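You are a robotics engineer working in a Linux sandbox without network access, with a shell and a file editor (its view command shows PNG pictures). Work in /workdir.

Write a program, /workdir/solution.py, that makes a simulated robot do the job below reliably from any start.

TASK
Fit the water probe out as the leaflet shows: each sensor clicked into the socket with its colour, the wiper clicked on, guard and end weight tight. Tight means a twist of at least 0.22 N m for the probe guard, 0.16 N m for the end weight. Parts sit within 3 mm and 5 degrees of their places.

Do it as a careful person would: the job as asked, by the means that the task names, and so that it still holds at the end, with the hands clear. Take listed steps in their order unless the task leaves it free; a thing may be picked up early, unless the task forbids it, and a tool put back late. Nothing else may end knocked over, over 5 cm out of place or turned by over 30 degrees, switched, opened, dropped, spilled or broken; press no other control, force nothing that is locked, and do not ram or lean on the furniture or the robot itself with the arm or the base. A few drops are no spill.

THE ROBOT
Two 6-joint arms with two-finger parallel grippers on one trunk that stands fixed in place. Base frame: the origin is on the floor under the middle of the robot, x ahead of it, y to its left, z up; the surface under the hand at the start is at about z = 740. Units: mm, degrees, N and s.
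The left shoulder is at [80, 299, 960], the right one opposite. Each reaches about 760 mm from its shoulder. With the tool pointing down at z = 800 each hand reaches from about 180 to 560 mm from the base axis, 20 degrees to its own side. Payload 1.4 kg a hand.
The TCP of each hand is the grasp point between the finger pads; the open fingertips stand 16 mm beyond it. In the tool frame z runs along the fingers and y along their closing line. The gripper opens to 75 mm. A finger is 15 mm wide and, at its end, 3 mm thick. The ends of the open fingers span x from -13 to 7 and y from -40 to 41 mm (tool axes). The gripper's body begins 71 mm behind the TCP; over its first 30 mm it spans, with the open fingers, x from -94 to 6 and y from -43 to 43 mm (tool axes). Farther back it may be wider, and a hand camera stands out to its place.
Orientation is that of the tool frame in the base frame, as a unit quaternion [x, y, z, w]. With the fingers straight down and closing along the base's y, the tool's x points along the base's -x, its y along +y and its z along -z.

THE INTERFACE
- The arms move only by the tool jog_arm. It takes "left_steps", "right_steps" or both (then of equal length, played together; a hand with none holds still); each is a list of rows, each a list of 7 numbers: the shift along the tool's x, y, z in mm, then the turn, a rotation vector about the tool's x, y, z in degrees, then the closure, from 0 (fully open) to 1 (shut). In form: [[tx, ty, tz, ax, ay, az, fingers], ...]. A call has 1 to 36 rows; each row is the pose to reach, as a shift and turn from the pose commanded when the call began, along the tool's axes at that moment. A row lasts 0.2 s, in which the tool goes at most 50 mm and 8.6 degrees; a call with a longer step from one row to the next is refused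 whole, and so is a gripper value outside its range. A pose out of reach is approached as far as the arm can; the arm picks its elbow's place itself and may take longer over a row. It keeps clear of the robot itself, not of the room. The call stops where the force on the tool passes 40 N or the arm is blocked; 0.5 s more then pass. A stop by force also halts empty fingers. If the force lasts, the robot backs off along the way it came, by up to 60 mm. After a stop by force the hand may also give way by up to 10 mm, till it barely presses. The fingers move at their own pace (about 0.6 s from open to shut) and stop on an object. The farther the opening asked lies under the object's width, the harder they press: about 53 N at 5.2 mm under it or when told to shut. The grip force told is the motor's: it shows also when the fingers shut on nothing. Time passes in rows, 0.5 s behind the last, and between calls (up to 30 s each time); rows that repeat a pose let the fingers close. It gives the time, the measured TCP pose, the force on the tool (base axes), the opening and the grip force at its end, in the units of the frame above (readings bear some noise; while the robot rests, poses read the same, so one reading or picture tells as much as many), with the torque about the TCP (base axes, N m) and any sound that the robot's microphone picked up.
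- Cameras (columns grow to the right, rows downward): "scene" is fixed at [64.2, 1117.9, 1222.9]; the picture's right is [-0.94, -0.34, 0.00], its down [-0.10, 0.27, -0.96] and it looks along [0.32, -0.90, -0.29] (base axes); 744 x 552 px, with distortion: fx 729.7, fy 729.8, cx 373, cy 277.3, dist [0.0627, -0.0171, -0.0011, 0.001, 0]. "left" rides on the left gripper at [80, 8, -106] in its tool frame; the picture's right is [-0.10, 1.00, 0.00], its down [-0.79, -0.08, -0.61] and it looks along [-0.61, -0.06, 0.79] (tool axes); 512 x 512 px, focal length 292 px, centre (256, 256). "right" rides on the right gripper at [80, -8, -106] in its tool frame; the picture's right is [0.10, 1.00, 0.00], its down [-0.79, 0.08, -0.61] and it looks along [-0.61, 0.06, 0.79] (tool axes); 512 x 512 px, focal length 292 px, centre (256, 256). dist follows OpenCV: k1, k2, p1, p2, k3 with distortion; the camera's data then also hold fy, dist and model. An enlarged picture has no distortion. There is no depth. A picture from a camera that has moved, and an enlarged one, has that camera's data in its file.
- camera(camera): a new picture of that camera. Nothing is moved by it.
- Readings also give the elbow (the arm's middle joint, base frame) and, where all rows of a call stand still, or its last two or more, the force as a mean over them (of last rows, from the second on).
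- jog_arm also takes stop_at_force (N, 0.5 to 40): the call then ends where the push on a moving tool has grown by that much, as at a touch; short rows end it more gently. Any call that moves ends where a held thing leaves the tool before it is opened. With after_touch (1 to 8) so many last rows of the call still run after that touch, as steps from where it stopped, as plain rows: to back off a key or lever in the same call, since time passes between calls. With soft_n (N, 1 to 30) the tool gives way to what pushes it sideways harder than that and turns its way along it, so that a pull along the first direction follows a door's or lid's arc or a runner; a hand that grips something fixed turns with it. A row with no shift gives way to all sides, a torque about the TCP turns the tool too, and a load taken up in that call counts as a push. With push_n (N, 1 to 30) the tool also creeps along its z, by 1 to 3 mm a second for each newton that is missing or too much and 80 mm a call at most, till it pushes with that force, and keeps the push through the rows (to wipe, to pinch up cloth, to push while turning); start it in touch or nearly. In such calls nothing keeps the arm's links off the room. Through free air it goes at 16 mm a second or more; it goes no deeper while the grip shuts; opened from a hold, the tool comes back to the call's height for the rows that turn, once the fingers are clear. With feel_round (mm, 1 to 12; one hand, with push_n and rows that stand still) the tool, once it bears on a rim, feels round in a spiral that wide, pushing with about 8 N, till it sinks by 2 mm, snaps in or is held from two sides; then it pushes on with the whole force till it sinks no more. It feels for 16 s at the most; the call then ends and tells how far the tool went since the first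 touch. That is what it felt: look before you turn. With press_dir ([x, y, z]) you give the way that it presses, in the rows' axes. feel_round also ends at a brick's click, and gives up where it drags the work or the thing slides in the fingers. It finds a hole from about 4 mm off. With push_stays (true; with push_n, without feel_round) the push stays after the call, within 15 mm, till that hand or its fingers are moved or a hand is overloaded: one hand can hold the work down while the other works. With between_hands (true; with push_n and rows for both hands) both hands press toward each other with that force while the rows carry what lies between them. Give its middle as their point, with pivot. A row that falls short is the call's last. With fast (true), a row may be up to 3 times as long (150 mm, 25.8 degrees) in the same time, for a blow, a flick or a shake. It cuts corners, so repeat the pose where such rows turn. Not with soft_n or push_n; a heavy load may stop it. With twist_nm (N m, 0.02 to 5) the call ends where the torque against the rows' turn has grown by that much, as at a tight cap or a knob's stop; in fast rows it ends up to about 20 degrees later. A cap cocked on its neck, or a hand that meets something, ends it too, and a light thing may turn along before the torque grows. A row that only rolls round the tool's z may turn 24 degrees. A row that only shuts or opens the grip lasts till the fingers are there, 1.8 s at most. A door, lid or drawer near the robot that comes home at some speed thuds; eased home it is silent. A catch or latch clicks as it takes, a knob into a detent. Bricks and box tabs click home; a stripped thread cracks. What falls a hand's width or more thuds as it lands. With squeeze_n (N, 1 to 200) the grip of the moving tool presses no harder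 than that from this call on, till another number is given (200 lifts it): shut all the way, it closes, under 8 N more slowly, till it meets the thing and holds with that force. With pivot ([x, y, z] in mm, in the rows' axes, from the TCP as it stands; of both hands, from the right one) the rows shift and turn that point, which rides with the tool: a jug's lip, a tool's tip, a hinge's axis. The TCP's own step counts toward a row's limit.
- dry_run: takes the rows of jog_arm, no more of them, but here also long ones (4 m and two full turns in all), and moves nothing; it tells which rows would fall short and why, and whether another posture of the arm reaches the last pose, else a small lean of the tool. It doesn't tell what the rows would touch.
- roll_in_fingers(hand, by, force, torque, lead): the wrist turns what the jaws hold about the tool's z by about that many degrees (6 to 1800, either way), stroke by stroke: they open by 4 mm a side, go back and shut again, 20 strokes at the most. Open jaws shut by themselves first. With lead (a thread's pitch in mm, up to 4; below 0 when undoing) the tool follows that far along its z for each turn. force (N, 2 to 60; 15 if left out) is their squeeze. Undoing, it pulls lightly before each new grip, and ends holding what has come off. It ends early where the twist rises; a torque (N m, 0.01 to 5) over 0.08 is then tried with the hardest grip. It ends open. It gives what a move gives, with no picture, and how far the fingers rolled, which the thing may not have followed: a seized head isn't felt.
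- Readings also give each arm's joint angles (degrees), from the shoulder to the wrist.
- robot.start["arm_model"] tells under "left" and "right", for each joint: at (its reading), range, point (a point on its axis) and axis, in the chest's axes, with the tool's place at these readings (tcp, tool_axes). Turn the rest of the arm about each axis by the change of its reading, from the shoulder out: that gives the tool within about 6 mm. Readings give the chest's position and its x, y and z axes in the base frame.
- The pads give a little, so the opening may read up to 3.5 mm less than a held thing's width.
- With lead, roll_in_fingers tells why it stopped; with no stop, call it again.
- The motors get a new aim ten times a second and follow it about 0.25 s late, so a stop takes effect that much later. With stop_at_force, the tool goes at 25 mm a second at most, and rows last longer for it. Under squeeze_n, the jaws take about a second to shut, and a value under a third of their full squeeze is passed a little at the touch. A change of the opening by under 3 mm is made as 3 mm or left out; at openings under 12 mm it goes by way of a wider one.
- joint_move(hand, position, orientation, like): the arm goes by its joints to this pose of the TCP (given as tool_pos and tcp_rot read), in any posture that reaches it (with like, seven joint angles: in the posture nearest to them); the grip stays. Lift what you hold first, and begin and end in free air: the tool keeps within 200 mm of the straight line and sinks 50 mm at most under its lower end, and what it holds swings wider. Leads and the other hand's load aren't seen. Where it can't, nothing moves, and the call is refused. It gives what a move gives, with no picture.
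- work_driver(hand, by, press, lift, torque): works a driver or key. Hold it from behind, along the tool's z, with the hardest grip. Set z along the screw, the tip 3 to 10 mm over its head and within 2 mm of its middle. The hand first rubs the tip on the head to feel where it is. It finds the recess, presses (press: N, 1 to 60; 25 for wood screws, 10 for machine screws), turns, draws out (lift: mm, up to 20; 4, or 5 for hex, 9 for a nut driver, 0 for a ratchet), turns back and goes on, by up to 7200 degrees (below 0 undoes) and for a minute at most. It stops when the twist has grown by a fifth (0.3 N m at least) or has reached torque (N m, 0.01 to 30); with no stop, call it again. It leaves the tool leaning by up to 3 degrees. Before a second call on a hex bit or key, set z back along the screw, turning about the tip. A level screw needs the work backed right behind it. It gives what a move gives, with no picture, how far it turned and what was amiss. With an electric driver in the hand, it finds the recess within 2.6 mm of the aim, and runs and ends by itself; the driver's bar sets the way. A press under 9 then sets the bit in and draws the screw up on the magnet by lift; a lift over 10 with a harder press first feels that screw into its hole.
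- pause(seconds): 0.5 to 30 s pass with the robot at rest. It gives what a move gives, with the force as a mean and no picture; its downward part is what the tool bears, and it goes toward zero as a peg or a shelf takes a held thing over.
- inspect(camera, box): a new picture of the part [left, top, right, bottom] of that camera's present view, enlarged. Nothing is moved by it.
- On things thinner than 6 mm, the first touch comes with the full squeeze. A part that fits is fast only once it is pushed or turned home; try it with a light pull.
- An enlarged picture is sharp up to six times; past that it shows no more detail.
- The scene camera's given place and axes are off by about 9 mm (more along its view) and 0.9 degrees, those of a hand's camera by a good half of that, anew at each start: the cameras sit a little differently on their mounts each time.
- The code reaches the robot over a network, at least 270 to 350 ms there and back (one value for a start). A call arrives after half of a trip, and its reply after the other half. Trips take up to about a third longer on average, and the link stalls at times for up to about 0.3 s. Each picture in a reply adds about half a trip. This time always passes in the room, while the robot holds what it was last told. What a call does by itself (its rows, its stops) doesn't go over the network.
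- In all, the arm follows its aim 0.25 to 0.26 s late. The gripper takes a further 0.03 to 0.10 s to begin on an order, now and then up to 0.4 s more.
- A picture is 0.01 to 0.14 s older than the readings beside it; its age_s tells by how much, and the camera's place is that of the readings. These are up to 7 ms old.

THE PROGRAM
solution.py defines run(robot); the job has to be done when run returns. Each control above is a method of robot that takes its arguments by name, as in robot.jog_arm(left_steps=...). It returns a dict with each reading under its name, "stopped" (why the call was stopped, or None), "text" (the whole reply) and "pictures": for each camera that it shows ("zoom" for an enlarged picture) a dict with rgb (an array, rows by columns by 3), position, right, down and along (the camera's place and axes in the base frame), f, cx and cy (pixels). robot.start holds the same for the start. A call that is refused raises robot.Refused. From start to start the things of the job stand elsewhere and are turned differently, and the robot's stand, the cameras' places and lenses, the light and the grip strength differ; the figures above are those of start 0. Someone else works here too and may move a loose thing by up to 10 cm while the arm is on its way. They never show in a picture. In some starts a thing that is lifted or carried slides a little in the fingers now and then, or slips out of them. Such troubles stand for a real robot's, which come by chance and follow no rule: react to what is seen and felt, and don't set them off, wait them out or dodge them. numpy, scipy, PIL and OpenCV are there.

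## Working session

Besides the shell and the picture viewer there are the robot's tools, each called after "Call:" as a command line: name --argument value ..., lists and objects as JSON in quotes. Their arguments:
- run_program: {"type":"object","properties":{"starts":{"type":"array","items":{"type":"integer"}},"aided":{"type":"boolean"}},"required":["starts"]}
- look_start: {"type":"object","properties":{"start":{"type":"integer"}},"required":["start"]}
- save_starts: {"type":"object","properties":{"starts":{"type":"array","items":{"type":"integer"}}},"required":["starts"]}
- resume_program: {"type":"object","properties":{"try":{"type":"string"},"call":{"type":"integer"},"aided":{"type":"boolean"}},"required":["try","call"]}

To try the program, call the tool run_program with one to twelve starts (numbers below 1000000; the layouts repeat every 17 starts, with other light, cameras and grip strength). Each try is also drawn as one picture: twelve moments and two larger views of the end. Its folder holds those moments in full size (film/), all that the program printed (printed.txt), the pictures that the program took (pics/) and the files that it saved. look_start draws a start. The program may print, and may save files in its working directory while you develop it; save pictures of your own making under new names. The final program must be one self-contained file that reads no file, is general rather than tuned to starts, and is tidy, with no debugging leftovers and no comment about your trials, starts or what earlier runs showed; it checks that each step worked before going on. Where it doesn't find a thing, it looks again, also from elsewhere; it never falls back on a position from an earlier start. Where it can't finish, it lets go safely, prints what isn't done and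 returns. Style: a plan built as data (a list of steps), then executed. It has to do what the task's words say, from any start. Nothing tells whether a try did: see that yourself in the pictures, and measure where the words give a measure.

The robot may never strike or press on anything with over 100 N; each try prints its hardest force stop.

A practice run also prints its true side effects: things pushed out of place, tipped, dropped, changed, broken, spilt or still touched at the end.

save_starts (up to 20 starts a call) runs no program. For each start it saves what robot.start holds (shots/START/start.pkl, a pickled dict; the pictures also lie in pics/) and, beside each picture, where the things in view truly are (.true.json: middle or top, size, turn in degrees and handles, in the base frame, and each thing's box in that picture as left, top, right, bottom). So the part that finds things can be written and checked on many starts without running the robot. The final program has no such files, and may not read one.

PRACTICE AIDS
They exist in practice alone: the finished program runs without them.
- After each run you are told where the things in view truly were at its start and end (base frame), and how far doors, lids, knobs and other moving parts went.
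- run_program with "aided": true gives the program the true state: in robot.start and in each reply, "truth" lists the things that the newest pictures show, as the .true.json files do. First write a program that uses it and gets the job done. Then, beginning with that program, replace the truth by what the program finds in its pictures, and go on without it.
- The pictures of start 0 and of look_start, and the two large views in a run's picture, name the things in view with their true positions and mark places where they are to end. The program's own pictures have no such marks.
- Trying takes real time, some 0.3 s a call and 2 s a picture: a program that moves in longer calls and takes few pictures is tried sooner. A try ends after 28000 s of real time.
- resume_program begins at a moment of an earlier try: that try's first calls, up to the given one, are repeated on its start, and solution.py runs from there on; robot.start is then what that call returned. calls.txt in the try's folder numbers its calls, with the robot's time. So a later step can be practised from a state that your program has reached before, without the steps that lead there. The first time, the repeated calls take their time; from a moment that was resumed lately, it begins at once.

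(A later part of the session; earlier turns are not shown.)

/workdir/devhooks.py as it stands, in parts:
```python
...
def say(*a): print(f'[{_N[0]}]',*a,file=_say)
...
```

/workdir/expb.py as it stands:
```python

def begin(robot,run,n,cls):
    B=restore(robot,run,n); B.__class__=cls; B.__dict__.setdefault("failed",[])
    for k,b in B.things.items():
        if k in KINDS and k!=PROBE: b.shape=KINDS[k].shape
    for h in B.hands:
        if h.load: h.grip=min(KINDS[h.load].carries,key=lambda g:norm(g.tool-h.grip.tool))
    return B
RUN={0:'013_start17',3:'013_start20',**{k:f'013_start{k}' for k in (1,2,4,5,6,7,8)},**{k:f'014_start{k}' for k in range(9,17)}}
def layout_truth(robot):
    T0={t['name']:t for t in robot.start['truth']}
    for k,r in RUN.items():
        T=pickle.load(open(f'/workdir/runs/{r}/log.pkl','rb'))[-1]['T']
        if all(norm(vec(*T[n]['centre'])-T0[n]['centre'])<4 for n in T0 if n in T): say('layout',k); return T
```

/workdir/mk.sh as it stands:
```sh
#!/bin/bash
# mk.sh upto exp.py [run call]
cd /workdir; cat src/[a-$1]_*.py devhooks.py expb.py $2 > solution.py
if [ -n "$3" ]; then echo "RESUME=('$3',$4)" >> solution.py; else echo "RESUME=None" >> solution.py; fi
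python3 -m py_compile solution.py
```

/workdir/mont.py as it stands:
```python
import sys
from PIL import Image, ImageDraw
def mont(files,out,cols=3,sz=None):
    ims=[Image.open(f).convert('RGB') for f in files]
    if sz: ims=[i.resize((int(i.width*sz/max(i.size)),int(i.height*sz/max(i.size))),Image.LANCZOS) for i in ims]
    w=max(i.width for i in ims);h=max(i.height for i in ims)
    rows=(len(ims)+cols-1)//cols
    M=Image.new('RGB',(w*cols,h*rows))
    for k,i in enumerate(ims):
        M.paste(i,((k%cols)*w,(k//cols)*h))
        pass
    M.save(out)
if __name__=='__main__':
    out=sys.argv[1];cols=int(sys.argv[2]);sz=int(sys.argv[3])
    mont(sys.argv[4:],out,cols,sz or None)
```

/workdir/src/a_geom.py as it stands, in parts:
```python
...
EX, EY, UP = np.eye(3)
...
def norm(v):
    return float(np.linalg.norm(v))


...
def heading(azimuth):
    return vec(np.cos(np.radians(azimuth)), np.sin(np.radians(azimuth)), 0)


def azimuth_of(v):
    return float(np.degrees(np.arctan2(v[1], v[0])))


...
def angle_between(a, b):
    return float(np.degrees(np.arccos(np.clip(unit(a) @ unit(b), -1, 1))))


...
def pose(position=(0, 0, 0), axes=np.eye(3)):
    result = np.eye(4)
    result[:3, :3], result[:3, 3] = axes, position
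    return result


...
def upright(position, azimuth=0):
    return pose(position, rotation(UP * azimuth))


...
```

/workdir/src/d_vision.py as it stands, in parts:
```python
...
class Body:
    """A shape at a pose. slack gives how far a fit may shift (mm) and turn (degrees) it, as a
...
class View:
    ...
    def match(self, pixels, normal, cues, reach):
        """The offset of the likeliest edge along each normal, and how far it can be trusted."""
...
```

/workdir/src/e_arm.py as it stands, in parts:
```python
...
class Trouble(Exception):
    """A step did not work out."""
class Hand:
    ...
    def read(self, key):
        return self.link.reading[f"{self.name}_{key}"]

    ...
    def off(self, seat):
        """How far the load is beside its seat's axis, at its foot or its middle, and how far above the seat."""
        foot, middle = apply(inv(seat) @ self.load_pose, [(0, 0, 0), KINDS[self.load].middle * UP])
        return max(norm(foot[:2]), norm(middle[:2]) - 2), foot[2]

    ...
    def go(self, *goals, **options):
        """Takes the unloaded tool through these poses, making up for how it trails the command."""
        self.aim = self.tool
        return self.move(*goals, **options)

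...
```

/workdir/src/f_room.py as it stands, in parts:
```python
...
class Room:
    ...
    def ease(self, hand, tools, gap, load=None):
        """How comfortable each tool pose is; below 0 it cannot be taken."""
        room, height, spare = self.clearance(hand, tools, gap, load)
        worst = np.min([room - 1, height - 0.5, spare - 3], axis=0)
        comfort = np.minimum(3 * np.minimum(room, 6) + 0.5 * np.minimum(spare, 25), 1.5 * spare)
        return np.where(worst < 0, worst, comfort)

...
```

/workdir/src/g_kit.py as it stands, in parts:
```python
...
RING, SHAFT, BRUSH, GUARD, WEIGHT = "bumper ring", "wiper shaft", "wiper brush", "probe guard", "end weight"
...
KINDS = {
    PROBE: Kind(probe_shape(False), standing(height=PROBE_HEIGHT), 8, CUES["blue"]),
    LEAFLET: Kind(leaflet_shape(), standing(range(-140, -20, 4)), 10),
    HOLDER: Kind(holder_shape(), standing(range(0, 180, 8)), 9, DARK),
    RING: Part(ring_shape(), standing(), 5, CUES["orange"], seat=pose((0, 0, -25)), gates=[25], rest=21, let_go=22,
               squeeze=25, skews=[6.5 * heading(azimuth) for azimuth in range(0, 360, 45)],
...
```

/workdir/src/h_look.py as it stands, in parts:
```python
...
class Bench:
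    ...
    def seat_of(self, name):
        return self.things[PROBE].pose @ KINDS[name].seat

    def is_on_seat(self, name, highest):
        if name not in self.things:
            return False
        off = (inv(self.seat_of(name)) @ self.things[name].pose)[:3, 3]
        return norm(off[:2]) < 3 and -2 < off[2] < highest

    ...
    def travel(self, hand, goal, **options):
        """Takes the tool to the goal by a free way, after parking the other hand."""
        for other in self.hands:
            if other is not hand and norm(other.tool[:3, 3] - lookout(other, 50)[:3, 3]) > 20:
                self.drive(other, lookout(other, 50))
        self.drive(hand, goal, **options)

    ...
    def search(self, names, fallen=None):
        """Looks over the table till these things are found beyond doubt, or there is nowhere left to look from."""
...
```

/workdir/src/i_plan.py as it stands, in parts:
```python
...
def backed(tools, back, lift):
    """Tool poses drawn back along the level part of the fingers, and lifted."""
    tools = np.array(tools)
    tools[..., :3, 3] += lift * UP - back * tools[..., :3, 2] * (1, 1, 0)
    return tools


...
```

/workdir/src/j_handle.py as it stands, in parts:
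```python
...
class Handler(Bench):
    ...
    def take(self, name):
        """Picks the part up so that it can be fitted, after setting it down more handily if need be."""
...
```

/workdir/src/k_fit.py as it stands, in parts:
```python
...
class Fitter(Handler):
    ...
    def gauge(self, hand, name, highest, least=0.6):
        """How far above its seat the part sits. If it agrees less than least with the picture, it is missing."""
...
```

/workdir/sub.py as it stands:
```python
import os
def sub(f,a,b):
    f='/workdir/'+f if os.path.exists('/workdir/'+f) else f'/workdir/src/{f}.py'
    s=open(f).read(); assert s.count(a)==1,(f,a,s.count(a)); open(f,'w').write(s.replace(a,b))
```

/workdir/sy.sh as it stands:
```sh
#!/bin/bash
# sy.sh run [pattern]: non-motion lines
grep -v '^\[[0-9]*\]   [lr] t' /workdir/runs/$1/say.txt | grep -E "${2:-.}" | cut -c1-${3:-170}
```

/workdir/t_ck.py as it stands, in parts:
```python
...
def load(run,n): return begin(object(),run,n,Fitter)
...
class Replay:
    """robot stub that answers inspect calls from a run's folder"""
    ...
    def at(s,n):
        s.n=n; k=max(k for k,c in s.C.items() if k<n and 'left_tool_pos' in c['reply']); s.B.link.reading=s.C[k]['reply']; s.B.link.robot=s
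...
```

View /tmp/m.png

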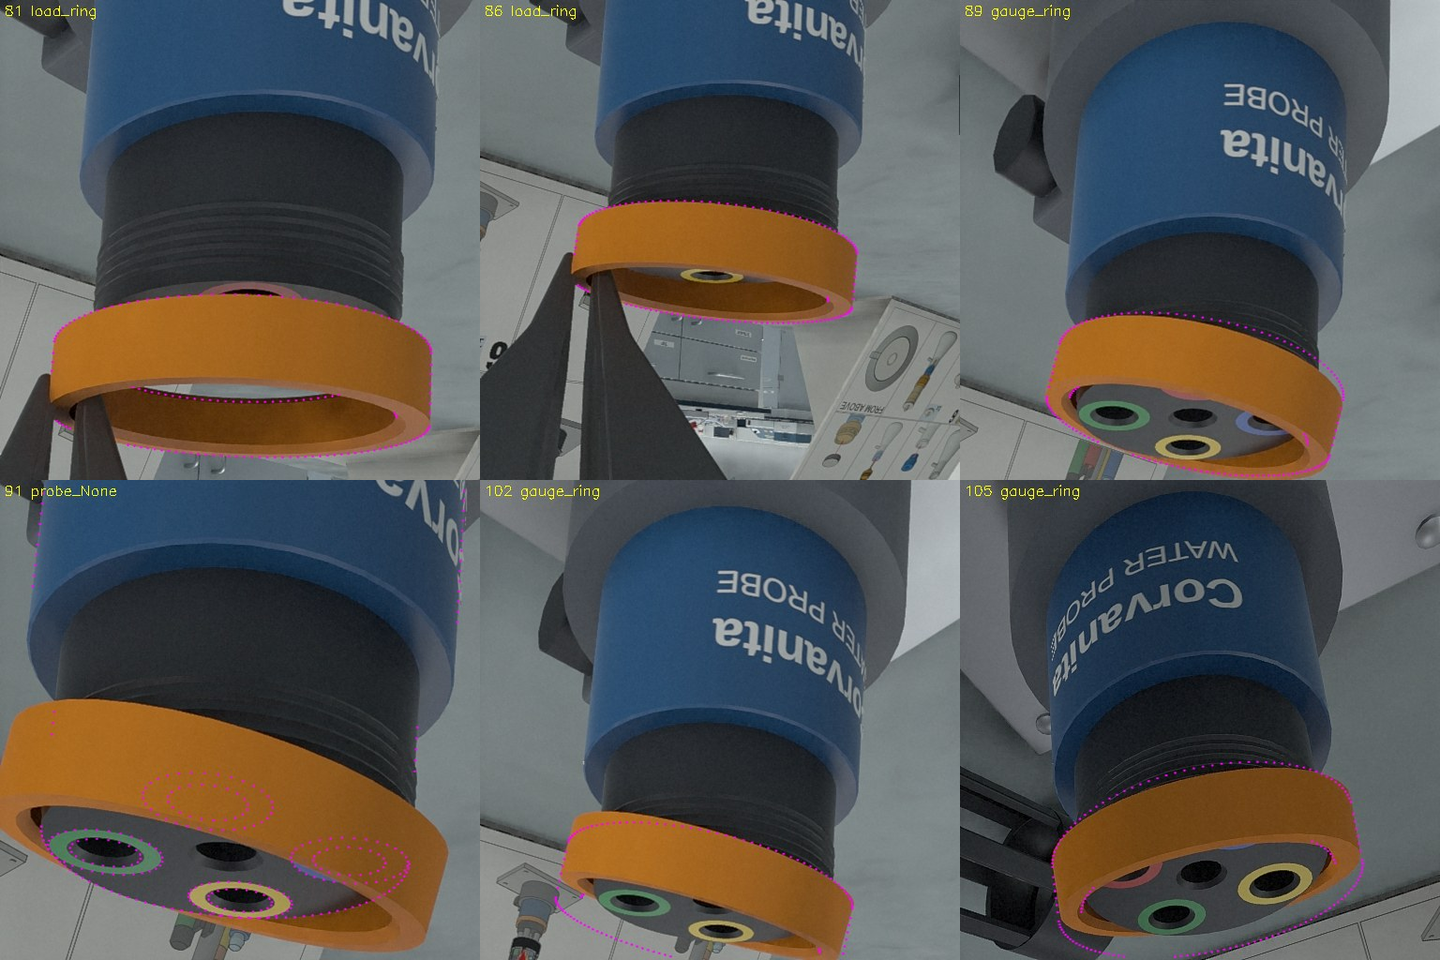

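```bash
cd /workdir && python3 - <<'E'
import glob,re
for d in sorted(glob.glob('runs/0[67]*_start*')):
    try: L=[l for l in open(d+'/say.txt') if not re.match(r'\[\d+\]   [lr] t',l)]
    except: continue
    out=[];on=False;eng=''
    for l in L:
        if 'engagement' in l: eng=l.split()[2][:3]
        if 'lowered 25' in l: on=True; out.append('r'+l.split()[3])
        elif on and ' rel ' in l: out.append(re.search(r'rel (\[.*?\])',l).group(1).replace('  ',' '))
        elif on and 'gauge bumper' in l:
            m=re.search(r"\('T', \d+, -?\d+, (\d+), -?\d+, (\d+)",l); out.append('=>'+(f'{m.group(1)}/{m.group(2)}' if m else l.split('[')[2].split(']')[0].split()[-1]))
        elif 'STEP' in l and on: break
    if out: print(d[5:].replace('_start',' '),eng,' '.join(out)[:150])
E
```

```text
062 47 5.1 r0 [ 0.1 -0.2 20.3 0.2 0.2] =>825/0
062 48 5.4 r0 [-0.4 -0.6 19.7 0.2 0.1] =>825/0
062 49 5.7 r0 [ 0.1 -0.6 19.5 0.  0. ] =>825/0
062 50 5.5 r0 [-0.1 -0.7 20.1 0.  0. ] =>825/0
062 51 4.4 r0 [-0.8 -2.4 25.6 -0.4 -0.3] [-0.1 -0.3 26.4 0. -0. ] [ 0.3 0.1 30.6 0.2 -0.2] r2 [-0.5 -0.6 20.1 3.  5.3] =>825/0
062 52 4.5 r0 [ 0.6 -0.8 20.8 -0.3 0.1] =>825/0
062 53 4.7 r0 [ 0.3 -0.8 20.6 -0.3 0.1] =>825/0
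062 54 6.5 r0 [-0.3 0.3 19.1 0.4 -0. ] =>825/0
062 55 6.8 r0 [ 1.1 -1.3 23.5 -0.6 -1. ] r2 [ 0.8 -0.5 18.8 -1.5 0.1] =>825/0
062 56 5.0 r0 [-0.4 -0. 20.6 -0.3 -0. ] =>825/0
064 57 2.3 r0 [-0.4 -0.8 23.2 0.  0.1] r2 [-0.4 -0.4 23.2 0.2 0.3] =>825/7 =>825/7
064 65 5.0 r0 [ 0.5 0.3 19.6 -0.3 0.1] =>825/0
064 66 4.2 r0 [-0.1 -0.7 20.7 0.2 0.2] =>825/0
065 57 1.3 r0 [-0.6 -0.4 24.2 0.1 0.4] r2 [-0.8 -0.6 24.1 0.4 1. ] =>825/0
065 64 6.5 r0 [-0.5 -0.4 20.1 0.3 -0. ] =>825/0
065 65 3.5 r0 [-0.4 -0.1 22.2 0.1 -0.3] =>825/0
065 67 4.7 r0 [ 0.5 -0.6 20.3 0.  0.4] =>824/6 =>825/0
065 68 4.1 r0 [-0.6 -0.2 21.1 -0.9 0.3] =>825/0
065 69 6.1 r0 [-0.6 0.2 19.8 -0.2 0.1] =>825/0
065 70 5.4 r0 [ 1.9 -2.7 25.3 -1.3 -0.2] [-2. -0.8 26.2 0.1 -0.3] [ 0.4 1.2 26.9 0.6 0.2] [ 1.7 -0.2 31.8 0.6 0.4] [-0.  1. 27.9 0.3 0.1] [-1.1 -0.9 30. -0.2 -0.
065 71 6.2 r0 [-0.3 -0.7 19.5 -0.1 -0. ] =>825/0
065 72 6.8 r0 [-0.2 -0.3 19.1 0.1 -0. ] =>825/0
065 73 4.9 r0 [ 0.4 -0.6 22.3 -0.6 0. ] =>825/0
065 74 3.2 r0 [-0.2 -0.6 21.6 -0. -0. ] =>825/0
065 75 5.0 r0 [ 0.5 -0.6 19.7 0. -0.1] =>825/0
066 75 4.9 r0 [ 0.3 -0.8 19.8 -0.1 0.2] =>825/0
066 76 4.0 r0 [ 1.1 -1.1 24.4 -1.2 -1.5] r2 [ 0.1 -0.6 19.6 1.  0.5] =>825/0
066 77 5.0 r0 [-1. -0.3 23.2 -1.1 0.6] r2 [-0.6 0.3 20.  0.1 -0.1] =>825/0
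066 78 5.5 r0 [-0.1 0.3 23.1 -2.9 1.6] r2
066 79 4.6 r0 [ 0.2 0.2 21.2 0.3 0.1] =>825/0
066 80 8.0 r0 [-0.3 -0. 20.1 0. -0.9] =>825/0
066 81 4.1 r0 [ 0.9 0.2 23.4 -0.3 0.2] r2 [ 0.4 -0.2 20.9 -0.2 0.1] =>825/0
066 82 5.1 r0 [-0.4 -0.4 19.9 -0.5 -0. ] =>825/0
066 83 5.0 r0 [ 0. -0.2 20.8 -0.  0.1] =>825/0
066 84 4.9 r0 [-0. -0.8 20.1 0.1 -0.2] =>825/0
066 85 6.4 r0 [ 0.5 0.1 19.6 0.5 -0.1] =>825/0
066 86 4.2 r0 [ 0.2 -0.7 20.7 -0.1 0.1] =>825/0
071 100 3.4 r0 [-0.1 -0. 21.4 0.3 -0. ] =>825/0
071 101 4.4 r0 [ 0.1 -1. 20.9 -0.4 0.3] =>825/0
071 102 4.9 r0 [-0.5 -1.3 25.6 -0.3 0. ] r2 [-1.5 -4.4 24.9 -0. -0.6] [ 0.2 -1.7 23.9 -0.6 -0.8] [ 1.7 1.9 30.4 -0.2 -0.3] [ 0.6 0.6 29.2 0.2 0.1] r3.5 [-0.6 -0.8
071 103 4.7 r0 [-0.1 -0.3 20.4 0.  0.2] =>825/0
071 104 2.9 r0 [-0.4 0.1 21.9 0.4 -0.1] =>825/0
071 99 3.4 r0 [-0.2 -0. 21.3 0.5 -0.2] =>825/0
072 105 6.4 r0 [ 0.6 -0.5 23.5 0.3 -2. ] r2 [ 0.3 -0.8 18.6 -0.3 0.3] =>825/0
072 106 4.4 r0 [ 0.2 -0.8 20.5 -0. -0. ] =>825/0
072 107 4.4 r0 [ 0.6 -1.2 23.2 -0.9 -0.9] r2 [ 0.5 -0.9 20.5 0.5 -0.1] =>825/0
072 108 3.0 r0 [ 0.3 0. 22. -0.2 0.4] =>825/0
072 109 4.4 r0 [-0.4 -0.7 20.6 -0.3 0.5] =>825/0
072 110 6.0 r0 [-0.2 0. 19.4 -0.3 0.1] =>825/0
072 111 5.1 r0 [-0.6 -0.5 19.8 0.  0.3] =>827/7 =>825/0
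072 112 5.8 r0 [-0.6 0.1 19.7 0.4 0.9] =>824/8 =>825/0
072 113 3.5 r0 [ 0.2 -0.5 21.9 0.3 0.6] =>825/0
072 114 4.3 r0 [-0.2 -0.7 19.5 0.1 0.1] =>825/0
072 116 3.5 r0 [-0.8 -0.1 21.8 -0.1 0.6] =>825/7 =>825/0
072 117 4.3 r0 [ 0.1 -1.5 22.3 -2.4 -2.9] =>833/14 =>831/16
```

```bash
cd /workdir && python3 - <<'E'
from sub import sub
sub('k_fit','''            if height < inside and aside < 4.5 or part.let_go and radius and aside < 1.2:''','''            if aside < (1.2 if part.let_go else 4.5) and (height < inside or part.let_go and radius):''')
sub('k_fit','''self.seat_of(name) @ upright(off[2, 3] * UP, azimuth_of(off[:3, 0]))''','''self.seat_of(name) @ pose(off[2, 3] * UP, off[:3, :3])''')
sub('g_kit','''skews=[6.5 * heading(azimuth) for azimuth in range(0, 360, 45)],''','''skews=[tilt * heading(azimuth) for tilt, step in ((6.5, 45), (14, 24))
                                  for azimuth in range(0, 360, step)],''')
sub('k_fit','''        """Lets the ring go over the neck, down which it slides; if it sticks, it is pressed down."""
        if not self.is_on_seat(name, 25):
            hand = self.take(name)''','''        """Lets the ring go over the neck, down which it slides. If it sticks, it is pressed down; if it is cocked
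        at the top, it is taken off again."""
        def is_on_neck():
            return self.is_on_seat(name, 25) and angle_between(self.things[name].pose[:3, 2], UP) < 10.5

        if not is_on_neck():
            hand = self.take(name)''')
sub('k_fit','''            height = self.gauge(hand, name, 24)
            if height is not None and height < 1.5:
                return
        if self''','''            height = self.gauge(hand, name, 24)
            if height is not None and not is_on_neck():
                raise Trouble(f"the {name} is cocked")
            if height is not None and height < 1.5:
                return
        if self''')
E
cat > t_g.py <<'E'
exec(open("/workdir/t_ck.py").read())
import time
run='072_start117'
B=load(run,102); R=Replay(run,B)
for n,h in ((89,1),(102,1),(105,1),(226,1)):
    R.at(n); B.things[RING]=Body(KINDS[RING].shape,B.seat_of(RING)); t=time.time()
    hand=[x for x in B.hands if x.name==R.C[n]['args']['camera']][0]
    print(B.gauge(hand,RING,24), LOG[-1]['score'], angle_between(B.things[RING].pose[:3,2],UP) if RING in B.things else None, time.time()-t)
E
python3 t_g.py
```

```text
17.480830492417567 0.95 13.432124270254507 6.237550973892212
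16.8639702783629 1.0 15.429290594934562 6.353256940841675
17.111630545558228 1.0 15.722033382831672 6.4385387897491455
17.24798576143087 0.99 15.784817291978332 6.587619781494141
```

```bash
cd /workdir && cat > expring.py <<'E'
_mp=make_plan
def make_plan(p): return _mp(p)[:1]
E
./mk.sh l expring.py 072_start117 102; for r in 110 116 111 112; do echo == $r; ./sy.sh 072_start$r '.' 170 | grep -B9 TROUBLE | grep -vE 'CHECKP|confirm|twist'; done
```

```text
== 110
[416] lowered 80 0 69.1 [-0.8 -0.7  1.3] ('T', 511, 10, 904, -140, 0)
[417] probe probe guard 0.82 [ 1.11  1.1  -0.55] [ 0.55 -0.22 -0.39]
[417] load probe guard 0.86 [ 0.13 -0.06 -0.16] [-0.02  0.28 -0.03] 223
[417] rel [-0.1 -0.4 68.9  0.3 -0.7] ('T', 511, 10, 904, -140, 0)
[426] lowered 14 0 13.9 [-0.8  0.5 -2.3] ('T', 512, 11, 849, -139, 1)
[429] lowered 14 2 6.3 [-5.8 -3.8  3.5] ('T', 509, 9, 842, -139, 1)
[434] reach 0 [-0.46  0.86  1.2 ]
[436] probe None 0.66 [ 0.07 -0.36 -2.46] [-0.1   0.31 -0.  ]
[436] gauge probe guard 0.57 [0.17 0.12 5.84] [-0.02 -0.31 -0.09] ('T', 510, 10, 842, 174, 0)
[436] TROUBLE the probe guard is not on the probe ('T', 510, 10, 842, 174, 0)
== 116
[126] probe green sensor 0.91 [ 0.85 -0.89 -0.99] [ 0.06 -0.1  -0.06]
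[126] load green sensor 0.99 [ 2.84 -0.03 -3.52] [-0.02  3.7  -0.06] 157
[126] rel [-0.6 -0.7  9.9 -1.4 -1.4] ('T', 443, 368, 848, -79, 3)
[129] probe green sensor 0.84 [ 0.76 -0.57 -1.44] [ 0.09 -0.05 -0.01]
[131] probe green sensor 0.85 [-0.4  -1.09  0.32] [-0.08  0.08 -0.01]
[131] press 4 [ 0.71 -0.81 -3.7 ] true [ 1.02  0.19 -3.99] [-2.5  0.7  9.2] False
[133] probe green sensor 0.89 [ 0.46 -0.92 -1.54] [0.11 0.02 0.01]
[133] load green sensor 0.99 [ 6.08 -0.04 -9.65] [-0.16  9.24 -0.15] 149
[133] rel [-0.4 -0.4  6.4 -4.8 -6.9] ('T', 447, 369, 844, -81, 10)
[133] TROUBLE the green sensor has not clicked in ('T', 447, 369, 844, -81, 10)
--
[225] probe red sensor 0.76 [-1.08 -0.06 -2.88] [-0.03  0.33 -0.14]
[225] press 12 [-2.45 -0.3  -5.36] true [-0.77 -0.17 -0.84] [-8.6 -2.3 18.1] False
[227] probe red sensor 0.77 [-0.6  -0.02 -1.5 ] [0.04 0.32 0.09]
[227] press 16 [-2.82 -0.4  -6.92] true [-0.9  -0.21 -0.89] [-14.   -1.6  23.7] False
[229] probe red sensor 0.77 [-1.09 -0.16 -1.57] [-0.11  0.33  0.04]
[229] press 20 [-3.5  -0.5  -8.46] true [-0.85 -0.26 -0.9 ] [-15.   -4.2  31.4] False
[232] probe red sensor 0.94 [-0.09  0.78 -4.45] [-0.22  0.76 -0.15]
[232] load red sensor 0.95 [ 0.04 -0.34 -0.31] [ 0.3   0.31 -0.19] 130
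[232] rel [ 1.9  5.3  1.4 -1.  -2. ] ('T', 425, 351, 838, -49, 1)
[232] TROUBLE the red sensor has not clicked in ('T', 425, 351, 838, -49, 1)
== 111
[238] press 24 [ -4.81   2.6  -15.28] true [ 0.75  0.78 -1.55] [-11.4   9.6  31.3] False
[241] probe blue sensor 0.94 [-1.49 -0.62 -2.24] [ 0.17  0.08 -0.14]
[241] load blue sensor 0.97 [ 0.91 -0.06 -1.57] [-0.09  1.66  0.04] 122
[241] rel [-0.7 -0.7  0.4 -2.  -2.3] ('T', 500, 120, 839, -171, 3)
[242] probe blue sensor 0.74 [-1.36 -0.77 -2.3 ] [ 0.   -0.02 -0.03]
[244] probe blue sensor 0.74 [ 0.33 -0.63  1.69] [-0.11 -0.26 -0.09]
[244] pull 0.17 [-3.8  3.3  3.6] ('T', 500, 120, 839, -171, 3)
[248] probe None 0.93 [-0.    1.37  1.07] [-0.12 -0.4  -0.1 ]
[248] gauge blue sensor 0.95 [-0.49 -0.41  1.07] [ 0.12 -0.04  0.  ] ('T', 498, 121, 839, -178, 0)
[248] TROUBLE the blue sensor has not clicked in ('T', 498, 121, 839, -178, 0)
--
[369] press 4 [-0.3  0.2 -1.6] true [-0.04  0.29 -0.15] [-4.6 -4.4  4. ] False
[371] probe wiper brush 0.92 [ 0.14 -0.95 -1.53] [-0.13  0.02 -0.04]
[371] press 8 [-0.09 -0.6  -3.5 ] true [-0.01  0.22 -0.54] [-9.6 -5.2  6.1] False
[373] probe wiper brush 0.92 [-0.72  0.17 -1.05] [-0.24  0.14 -0.04]
[373] press 12 [-0.61  0.08 -4.71] true [-0.04  0.33 -0.74] [-8.4 -6.5  9.9] False
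[375] probe wiper brush 0.93 [-0.07 -0.29 -0.88] [-0.08  0.04 -0.12]
[375] press 16 [-0.51 -0.32 -6.32] true [ 0.07  0.09 -1.48] [-4.9 -3.1 14.8] True
[379] probe None 0.92 [0.71 0.36 0.24] [ 0.56 -0.15 -0.12]
[379] gauge wiper brush 0.95 [ 0.05 -0.01  0.35] [0.01 0.02 0.54] ('T', 510, 103, 917, -89, 0)
[383] TROUBLE the right arm is held up ('T', 510, 103, 917, -89, 0)
== 112
[61] choice bumper ring left 0 21 False
[63] look bumper ring 1.0 [527.48  11.42 741.01] [-0.35 -3.21  1.01] [-0.77  0.05 -0.  ] ('T', 528, 7, 740, 142, 0)
[65] look bumper ring 0.97 [528.63  14.05 741.28] [1.14 2.63 0.27] [ 0.   -0.07  0.03] ('T', 528, 7, 740, 142, 0)
[66] reach 0 [ 0.48 -1.41  1.34]
[67] reach 1 [ 0.58  1.2  -1.31]
[68] reach 2 [ 0.25 -0.19  1.46]
[69] gripped 3.9 [ 0.43  0.01 -0.91]
[72] load bumper ring 0.88 [-0.81  0.16 -0.34] [-0.12 -0.1   0.2 ] 136
[72] engagement 4.818740283607237
[73] TROUBLE the bumper ring slipped out of the fingers ('T', 470, 160, 740, 154, 0)
--
[115] choice bumper ring left 0 21 False
[117] look bumper ring 1.0 [469.28 165.56 739.98] [ 3.48 -1.98 -0.02] [-0.31  0.08 -0.  ] ('T', 470, 160, 740, 154, 0)
[119] look bumper ring 0.0 [467.63 167.7  744.17] [-1.65  2.14  4.18] [-0. -0.  0.] ('T', 406, 107, 740, 148, 0)
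[119] TROUBLE the bumper ring is not where it was ('T', 406, 107, 740, 148, 0)
```

Call:
resume_program --try "072_start117" --call 102 --aided true

```text
start 117: the program ran to its end; ended at 246 s after 31 calls; force stops 0; side effects: none; picture: runs/073_start117/film.png
truly, at the start (base frame, mm): bumper ring middle [580.0, -181.0, 745.0], turned -71.0 degrees; green oxygen sensor middle [436.0, 372.0, 783.0], turned -59.0 degrees; blue acidity sensor middle [455.0, 341.0, 783.0], turned -59.0 degrees; yellow turbidity sensor middle [474.0, 310.0, 783.0], turned -59.0 degrees; red conductivity sensor middle [493.0, 279.0, 783.0], turned -59.0 degrees; wiper shaft middle [511.0, 249.0, 795.0], turned -59.0 degrees; wiper brush middle [536.0, 209.0, 780.0], turned -59.0 degrees; probe guard middle [611.0, -53.0, 769.0], turned 21.0 degrees; end weight middle [371.0, -285.0, 750.0], turned -47.0 degrees; silicone bung middle [520.0, 615.0, 753.0], turned -90.0 degrees; sensor holder middle [485.0, 291.0, 765.0], turned -59.0 degrees; funnel lid middle [585.0, 555.0, 753.0], turned -90.0 degrees
truly, at the end (base frame, mm): bumper ring middle [560.0, 59.0, 830.0], turned -101.0 degrees; green oxygen sensor middle [436.0, 372.0, 783.0], turned -59.0 degrees; blue acidity sensor middle [455.0, 341.0, 783.0], turned -59.0 degrees; yellow turbidity sensor middle [474.0, 310.0, 783.0], turned -59.0 degrees; red conductivity sensor middle [493.0, 279.0, 783.0], turned -59.0 degrees; wiper shaft middle [511.0, 249.0, 795.0], turned -59.0 degrees; wiper brush middle [536.0, 209.0, 780.0], turned -59.0 degrees; probe guard middle [611.0, -53.0, 769.0], turned 21.0 degrees; end weight middle [371.0, -285.0, 750.0], turned -47.0 degrees
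Not done: blue sensor, red sensor, green sensor, yellow sensor, wiper shaft, wiper brush, probe guard, end weight.
```

```bash
cd /workdir && ./sy.sh 073_start117 . 150 | grep -vE 'probe|load' | head -24; echo; grep -E '^\[3(7[5-9]|8[0-9]|9[0-5])\]' runs/072_start111/say.txt | cut -c1-330; echo;  grep -E '^\[2(29|3[0-9]|4[0-5])\]' runs/072_start116/say.txt | cut -c1-250
```

```text
[102] CHECKPOINT 102 bumper ring
[102] STEP bumper ring 1 174.7
[105] gauge bumper ring 1.0 [ 0.05  0.51 17.3 ] [15.49 -2.34  0.11] ('T', 561, 60, 831, -42, 16)
[105] choice bumper ring right 5 2 False
[108] look bumper ring 0.96 [560.82  59.04 840.38] [-1.79  2.05 -1.93] [ 0.15  0.32 -0.73] ('T', 561, 60, 831, -42, 16)
[110] look bumper ring 1.0 [562.97  57.09 840.83] [ 2.15 -1.96  0.45] [-0.02 -0.02  0.12] ('T', 561, 60, 831, -42, 16)
[111] reach 0 [0.64 0.35 2.18]
[112] reach 1 [-1.45 -0.24 -0.35]
[113] reach 2 [ 0.34  0.25 -0.45]
[114] gripped 5.0 [0.14 0.54 1.62]
[118] wide
[118] engagement 6.027780286907078
[120] rel [-3.2  8.6 38.5  2.8 -4.6] ('T', 551, 57, 860, -99, 5)
[122] rel [ 0.8 -1.2 31.5 -0.3  0.2] ('T', 561, 60, 856, -99, 0)
[124] rel [-0.4 -0.3 30.6 -0.1 -0.1] ('T', 561, 59, 856, -99, 0)
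[127] lowered 25 0 19.8 [-1.5 -1.4  3.7] ('T', 561, 60, 845, -99, 0)
[128] rel [-0.1 -0.6 20.3 -0.6  0.6] ('T', 561, 60, 845, -99, 0)
[131] gauge bumper ring 1.0 [-0.32  0.01 -0.21] [-0.04 -0.04 -0.01] ('T', 560, 59, 825, -101, 0)

[375] probe wiper brush 0.93 [-0.07 -0.29 -0.88] [-0.08  0.04 -0.12]
[375] press 16 [-0.51 -0.32 -6.32] true [ 0.07  0.09 -1.48] [-4.9 -3.1 14.8] True
[376]   r t547.5 [508.65 106.12 945.13] n10 err [-1.3   1.1   1.15] [0.63 0.25 0.21] F[-12.3, -5.4, -0.3] T[0.05, -0.11, 0.02] gap 12.9/54.2  stops so far: 1, the hardest at 42 N
[377]   r t549.4 [508.85 105.82 945.33] n2 err [-1.1   0.8   1.35] [0.63 0.25 0.21] F[2.7, 1.0, 1.3] T[-0.04, 0.02, 0.01] gap 33.8/0.1 {'squeeze_n': 200} stops so far: 1, the hardest at 42 N
[378]   r t551.1 [512.87  65.56 945.89] n4 err [ 1.87 -1.61 -4.44] [-0.99 -0.35 -1.01] F[7.0, 2.2, -0.8] T[0.03, -0.05, -0.04] gap 33.8/0.1  stops so far: 1, the hardest at 42 N
[379] probe None 0.92 [0.71 0.36 0.24] [ 0.56 -0.15 -0.12]
[379] gauge wiper brush 0.95 [ 0.05 -0.01  0.35] [0.01 0.02 0.54] ('T', 510, 103, 917, -89, 0)
[380]   r t553.9 [ 507.18   92.13 1016.94] n3 err [-1.62 -2.38 -2.04] [ 0.55 -0.35  0.7 ] F[-5.7, -3.3, -0.8] T[0.05, -0.08, 0.03] gap 33.8/0.0  right hand out of reach, approached as far as the arm can: row 3 (row 3: the arm can't take that pose from this posture; short by 5.0 mm and 0.0 degrees) | stops so far: 1, the hardest 
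[381]   r t555.0 [ 506.78   92.42 1015.04] n1 err [-2.02 -2.09 -3.94] [ 0.14 -0.16  0.35] F[1.8, 0.5, -0.4] T[0.04, -0.01, -0.01] gap 33.8/0.0  right hand out of reach, approached as far as the arm can: row 1 (row 1: the arm can't take that pose from this posture; short by 4.0 mm and 1.0 degrees) | stops so far: 1, the hardest a
[382]   r t556.2 [ 506.09   92.02 1017.14] n1 err [-2.71 -2.5  -1.83] [-0.12 -0.25  0.03] F[-4.6, -3.6, -0.6] T[0.04, -0.11, 0.07] gap 33.8/0.0  right hand out of reach, approached as far as the arm can: row 1 (row 1: the arm can't take that pose from this posture; short by 4.0 mm and 0.0 degrees) | stops so far: 1, the hardest 
[383]   r t557.3 [ 507.29   93.02 1018.23] n1 err [-1.51 -1.5  -0.74] [ 0.24 -0.39 -0.06] F[-1.7, -1.1, 0.2] T[0.05, -0.03, -0.01] gap 33.8/0.1  right hand out of reach, approached as far as the arm can: row 1 (row 1: the arm can't take that pose from this posture; short by 3.0 mm and 0.0 degrees) | stops so far: 1, the hardest 
[383] TROUBLE the right arm is held up ('T', 510, 103, 917, -89, 0)
[383] CHECKPOINT 383 wiper brush
[383] STEP wiper brush 78 557.3
[384]   r t558.6 [ 507.07   93.21 1017.73] n1 err [-1.72 -1.3  -1.25] [ 0.24 -0.25  0.02] F[-1.5, -2.1, -0.2] T[0.04, -0.05, 0.0] gap 33.8/0.1  stops so far: 1, the hardest at 42 N
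[385] probe None 0.83 [-0.65  0.53 -1.01] [0.08 0.04 0.11]
[385] gauge wiper brush 0.87 [0.32 0.02 0.71] [ 0.14  0.31 -0.38] ('T', 510, 103, 917, -89, 0)
[385] CHECKPOINT 385 probe guard
[385] STEP probe guard 78 558.6
[386]   r t565.3 [ 193.48 -460.3  1078.55] n22 err [-1.5   0.57  3.55] [-0.18  0.4  -0.12] F[-0.2, -1.9, -0.9] T[0.06, -0.01, 0.05] gap 33.8/0.0  stops so far: 1, the hardest at 42 N
[387]   l t568.8 [ 231.09  179.32 1076.55] n13 err [-0.93 -0.23  1.55] [-0.43  0.13 -0.05] F[-2.2, 1.2, -5.3] T[0.03, -0.08, 0.07] gap 24.5/0.3  stops so far: 1, the hardest at 42 N
[390]   l t572.1 [ 269.59  299.76 1075.35] n6 err [-0.41 -0.24  0.35] [ 0.09 -0.09 -0.04] F[-4.6, -0.6, -5.0] T[-0.01, 0.02, -0.03] gap 24.5/0.1  stops so far: 1, the hardest at 42 N
[393]   l t575.8 [ 194.94  461.09 1074.15] n8 err [-0.05  0.22 -0.85] [ 0.08  0.03 -0.05] F[-0.8, -2.8, -4.1] T[0.07, 0.04, -0.04] gap 24.5/0.0  stops so far: 1, the hardest at 42 N
[394]   r t579.3 [ 232.05 -179.4  1076.05] n13 err [0.03 0.14 1.05] [-0.07  0.45 -0.35] F[-1.9, -1.8, -4.0] T[-0.06, 0.03, -0.06] gap 33.8/0.0  stops so far: 1, the hardest at 42 N

[229] probe red sensor 0.77 [-1.09 -0.16 -1.57] [-0.11  0.33  0.04]
[229] press 20 [-3.5  -0.5  -8.46] true [-0.85 -0.26 -0.9 ] [-15.   -4.2  31.4] False
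[230]   l t327.1 [425.96 350.69 906.34] n5 err [33.9   8.93 36.42] [  2.58 -10.54   2.55] F[-12.6, -3.4, 18.1] T[-0.28, -0.08, 0.05] gap 10.7/51.4  stops so far: 1, the hardest at 42 N | stopped in row 5 (left hand): the force on the tool passed its 
[231]   l t328.1 [425.64 350.39 904.95] n1 err [-2.39  0.57 -1.36] [0.14 0.71 0.53] F[-11.4, -4.1, 21.4] T[-0.38, -0.02, 0.05] gap 10.5/51.6  stops so far: 1, the hardest at 42 N
[232] probe red sensor 0.94 [-0.09  0.78 -4.45] [-0.22  0.76 -0.15]
[232] load red sensor 0.95 [ 0.04 -0.34 -0.31] [ 0.3   0.31 -0.19] 130
[232] rel [ 1.9  5.3  1.4 -1.  -2. ] ('T', 425, 351, 838, -49, 1)
[232] TROUBLE the red sensor has not clicked in ('T', 425, 351, 838, -49, 1)
[232] CHECKPOINT 232 red sensor
[232] STEP red sensor 53 328.1
[233]   l t331.0 [425.51 348.79 930.96] n6 err [-0.13 -1.59 -8.91] [-0.74  0.79 -0.72] F[-0.6, 0.2, -1.9] T[-0.03, -0.06, 0.0] gap 10.5/51.9  heard: pop | stops so far: 1, the hardest at 42 N
[234]   l t332.1 [423.22 349.56 942.28] n1 err [0.01 0.23 0.18] [-0.08  0.38 -0.08] F[3.2, 1.2, 0.2] T[-0.03, -0.02, -0.06] gap 10.5/52.4  stops so far: 1, the hardest at 42 N
[235] probe red sensor 0.9 [ 1.1  -0.91 -0.03] [ 0.34 -0.24 -0.24]
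[235] load red sensor 0.98 [-5.06  0.43  5.61] [-0.73 -6.43 -0.04] 154
[235] rel [ 0.5 -3.1 34.4  2.4  5.5] ('T', 425, 353, 871, -50, 4)
[236]   l t334.6 [427.48 350.97 925.46] n4 err [-0.88  1.08  1.15] [ 0.21 -0.24 -0.06] F[-5.2, -0.1, -1.5] T[0.03, -0.04, 0.06] gap 10.5/52.2  stops so far: 1, the hardest at 42 N
[237] probe red sensor 0.93 [ 1.31 -0.32 -0.78] [-0.1   0.09 -0.18]
[237] load red sensor 0.97 [-0.03  0.   -0.05] [ 0.03 -0.28 -0.01] 155
[237] rel [ 1.1  0.1 17.8  0.1  1.1] ('T', 426, 353, 854, -50, 2)
[238]   l t336.7 [429.22 350.7  924.89] n2 err [-0.13 -0.46  1.25] [-0.01  0.17 -0.2 ] F[-1.7, -0.1, 1.3] T[0.0, 0.04, -0.05] gap 10.5/52.1  stops so far: 1, the hardest at 42 N
[239] probe red sensor 0.93 [ 1.01 -0.43 -0.56] [-0.1   0.18 -0.21]
[239] load red sensor 0.95 [-0.02 -0.   -0.05] [ 0.01 -0.16 -0.  ] 155
[239] rel [-0.2  0.3 17.1  0.   0.1] ('T', 427, 352, 853, -51, 3)
[240]   l t338.7 [428.92 350.49 921.09] n2 err [-0.33 -0.36  0.19] [-0. -0.  0.] F[-1.3, 0.0, 2.8] T[-0.03, 0.01, -0.04] gap 10.5/51.7  stops so far: 1, the hardest at 42 N
[241]   l t339.9 [429.03 351.59 919.98] n2 err [-0.37  0.49  3.09] [ 0.41 -0.07  0.27] F[-5.9, -2.2, 10.0] T[0.04, -0.19, 0.05] gap 10.5/51.7  stops so far: 1, the hardest at 42 N
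[242]   l t341.2 [428.91 352.1  918.91] n2 err [-0.59  1.2   6.02] [ 0.48 -0.42  0.27] F[-8.9, -2.9, 19.3] T[-0.04, 0.14, 0.07] gap 10.5/52.3  stops so far: 1, the hardest at 42 N
[243]   l t342.2 [428.71 352.4  920.11] n1 err [-0.21  0.3   2.71] [ 0.13 -0.08  0.03] F[-2.5, -2.9, 8.3] T[0.1, 0.03, 0.06] gap 10.5/51.6  stops so far: 1, the hardest at 42 N
[243] lowered 12 0 12.3 [-2.5 -2.9  8.3] ('T', 427, 352, 850, -50, 2)
[244] probe red sensor 0.92 [ 0.56  1.31 -1.51] [-0.18  0.27  0.  ]
[244] load red sensor 0.98 [ 0.11 -0.03 -0.18] [ 0.05  0.14 -0.02] 155
[244] rel [-0.1 -0.4 13.3 -0.   0.8] ('T', 427, 352, 850, -50, 2)
[245]   l t346.9 [427.46 350.6  913.34] n15 err [5.7  1.26 2.43] [ 0.26 -1.69  0.21] F[-3.2, 0.6, -0.8] T[0.02, -0.15, 0.03] gap 10.5/51.5  stops so far: 1, the hardest at 42 N
```

```bash
cd /workdir && python3 - <<'E'
from sub import sub
sub('k_fit','''            self.travel(hand, backed(self.seat_of(name) @ hand.grip.tool, 15, 72))
''','''            self.travel(hand, above[np.argmax(self.room.ease(hand, above, hand.grip.opening) > 0)])
''')
sub('k_fit','''        for allowed in (2, 2, 2.5, 3, 3.5):
''','''        above = [backed(self.seat_of(name) @ hand.grip.tool, 15, lift) for lift in (72, 64, 56, 48)]
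        for allowed in (2, 2, 2.5, 3, 3.5):
''')
sub('h_look','''            elif not hand.go(*route, **options):''','''            elif not hand.go(*route, **options) or norm((hand.tool - goal)[:3, 3]) < 8:''')
E
./sy.sh 072_start110 'gauge probe guard|gauge end' 150 | head -8; for r in runs/072_*; do echo $r $(grep -h '\] gauge' $r/say.txt | awk '{for(i=3;i<=NF;i++) if($i ~ /^[01]\.[0-9]+$/){print $i, $(i-1); break}}' | sort -n | head -3 | tr '\n' ' ') '|' $(grep -h '\] probe ' $r/say.txt | grep -v STEP| awk '{for(i=3;i<=NF;i++) if($i ~ /^[01]\.[0-9]+$/){print $i, $(i-1); break}}' | sort -n | head -4 | tr '\n' ' '); done; d=runs/072_start110/dbg; ls $d | grep -A5 0436_gauge; python3 mont.py /tmp/m.png 2 500 $d/0436_gauge*.jpg $d/0436_probe*.jpg
```

```text
[436] gauge probe guard 0.57 [0.17 0.12 5.84] [-0.02 -0.31 -0.09] ('T', 510, 10, 842, 174, 0)
[438] gauge probe guard 0.91 [-0.35  0.64  6.15] [-0.1   0.02 -0.04] ('T', 510, 10, 842, 174, 0)
[442] gauge probe guard 0.86 [-0.54 -0.26  6.42] [ 0.11 -0.61  0.01] ('T', 510, 10, 842, 174, 0)
[451] gauge probe guard 0.82 [-0.18 -0.03  5.84] [-0.01 -0.46 -0.03] ('T', 510, 10, 841, 63, 0)
[459] gauge probe guard 0.89 [-0.56 -0.25  5.11] [ 0.16 -0.47  0.02] ('T', 510, 10, 841, -46, 0)
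[466] gauge probe guard 0.85 [-0.39 -0.28  4.58] [ 0.12 -0.52  0.05] ('T', 510, 10, 840, -157, 0)
[473] gauge probe guard 0.86 [-0.37 -0.19  3.96] [ 0.12 -0.49  0.  ] ('T', 510, 10, 839, 94, 0)
[481] gauge probe guard 0.85 [-0.42 -0.27  3.26] [ 0.1  -0.4   0.04] ('T', 510, 10, 839, -15, 0)
runs/072_start105 0.81 guard 0.83 weight 0.84 guard | 0.68 ring 0.71 sensor 0.72 sensor 0.73 sensor
runs/072_start106 0.79 guard 0.8 guard 0.8 weight | 0.63 sensor 0.64 sensor 0.65 None 0.65 None
runs/072_start107 0.77 guard 0.82 guard 0.83 weight | 0.65 None 0.65 None 0.66 None 0.66 ring
runs/072_start108 0.82 guard 0.83 guard 0.83 guard | 0.63 None 0.63 None 0.66 None 0.66 None
runs/072_start109 0.78 weight 0.81 weight 0.82 weight | 0.69 sensor 0.69 sensor 0.7 sensor 0.7 sensor
runs/072_start110 0.57 guard 0.81 guard 0.82 guard | 0.66 None 0.7 sensor 0.71 sensor 0.72 sensor
runs/072_start111 0.81 guard 0.82 guard 0.83 guard | 0.65 sensor 0.65 sensor 0.66 guard 0.66 sensor
runs/072_start112 0.62 weight 0.67 weight 0.7 weight | 0.61 None 0.62 None 0.64 None 0.64 None
runs/072_start113 0.69 guard 0.76 guard 0.8 guard | 0.71 sensor 0.72 ring 0.72 sensor 0.72 sensor
runs/072_start114 0.79 guard 0.81 guard 0.81 guard | 0.66 sensor 0.67 sensor 0.67 sensor 0.68 sensor
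runs/072_start116 0.77 guard 0.8 weight 0.81 guard | 0.63 sensor 0.64 sensor 0.65 sensor 0.65 sensor
runs/072_start117 0.33 ring 0.35 ring 0.35 ring | 0.58 None 0.65 None 0.66 None 0.67 None
0436_gauge_guard.jpg
0436_probe_None.jpg
0438_gauge_guard.jpg
0438_probe_None.jpg
0442_gauge_guard.jpg
0442_probe_None.jpg
```

View /tmp/m.png

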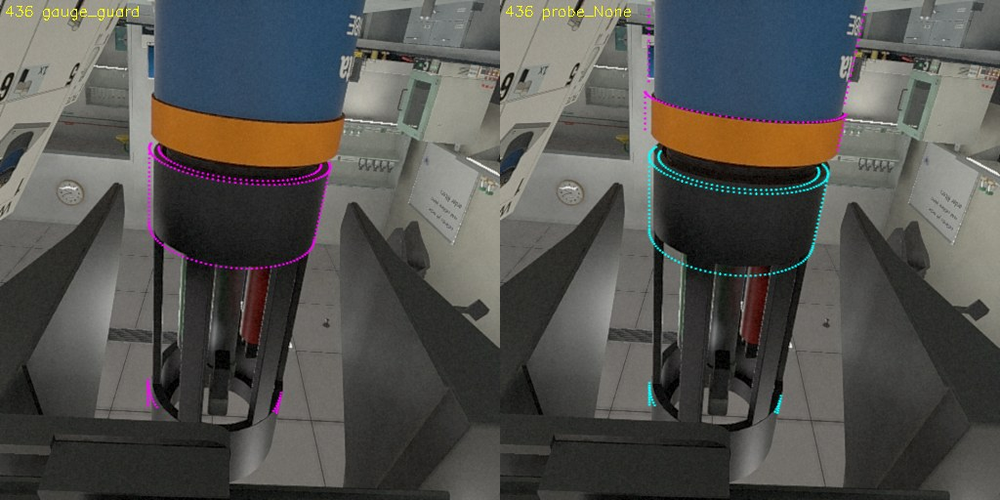

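```bash
cd /workdir && ./mk.sh l exp0.py
```

```text
(no output)
```

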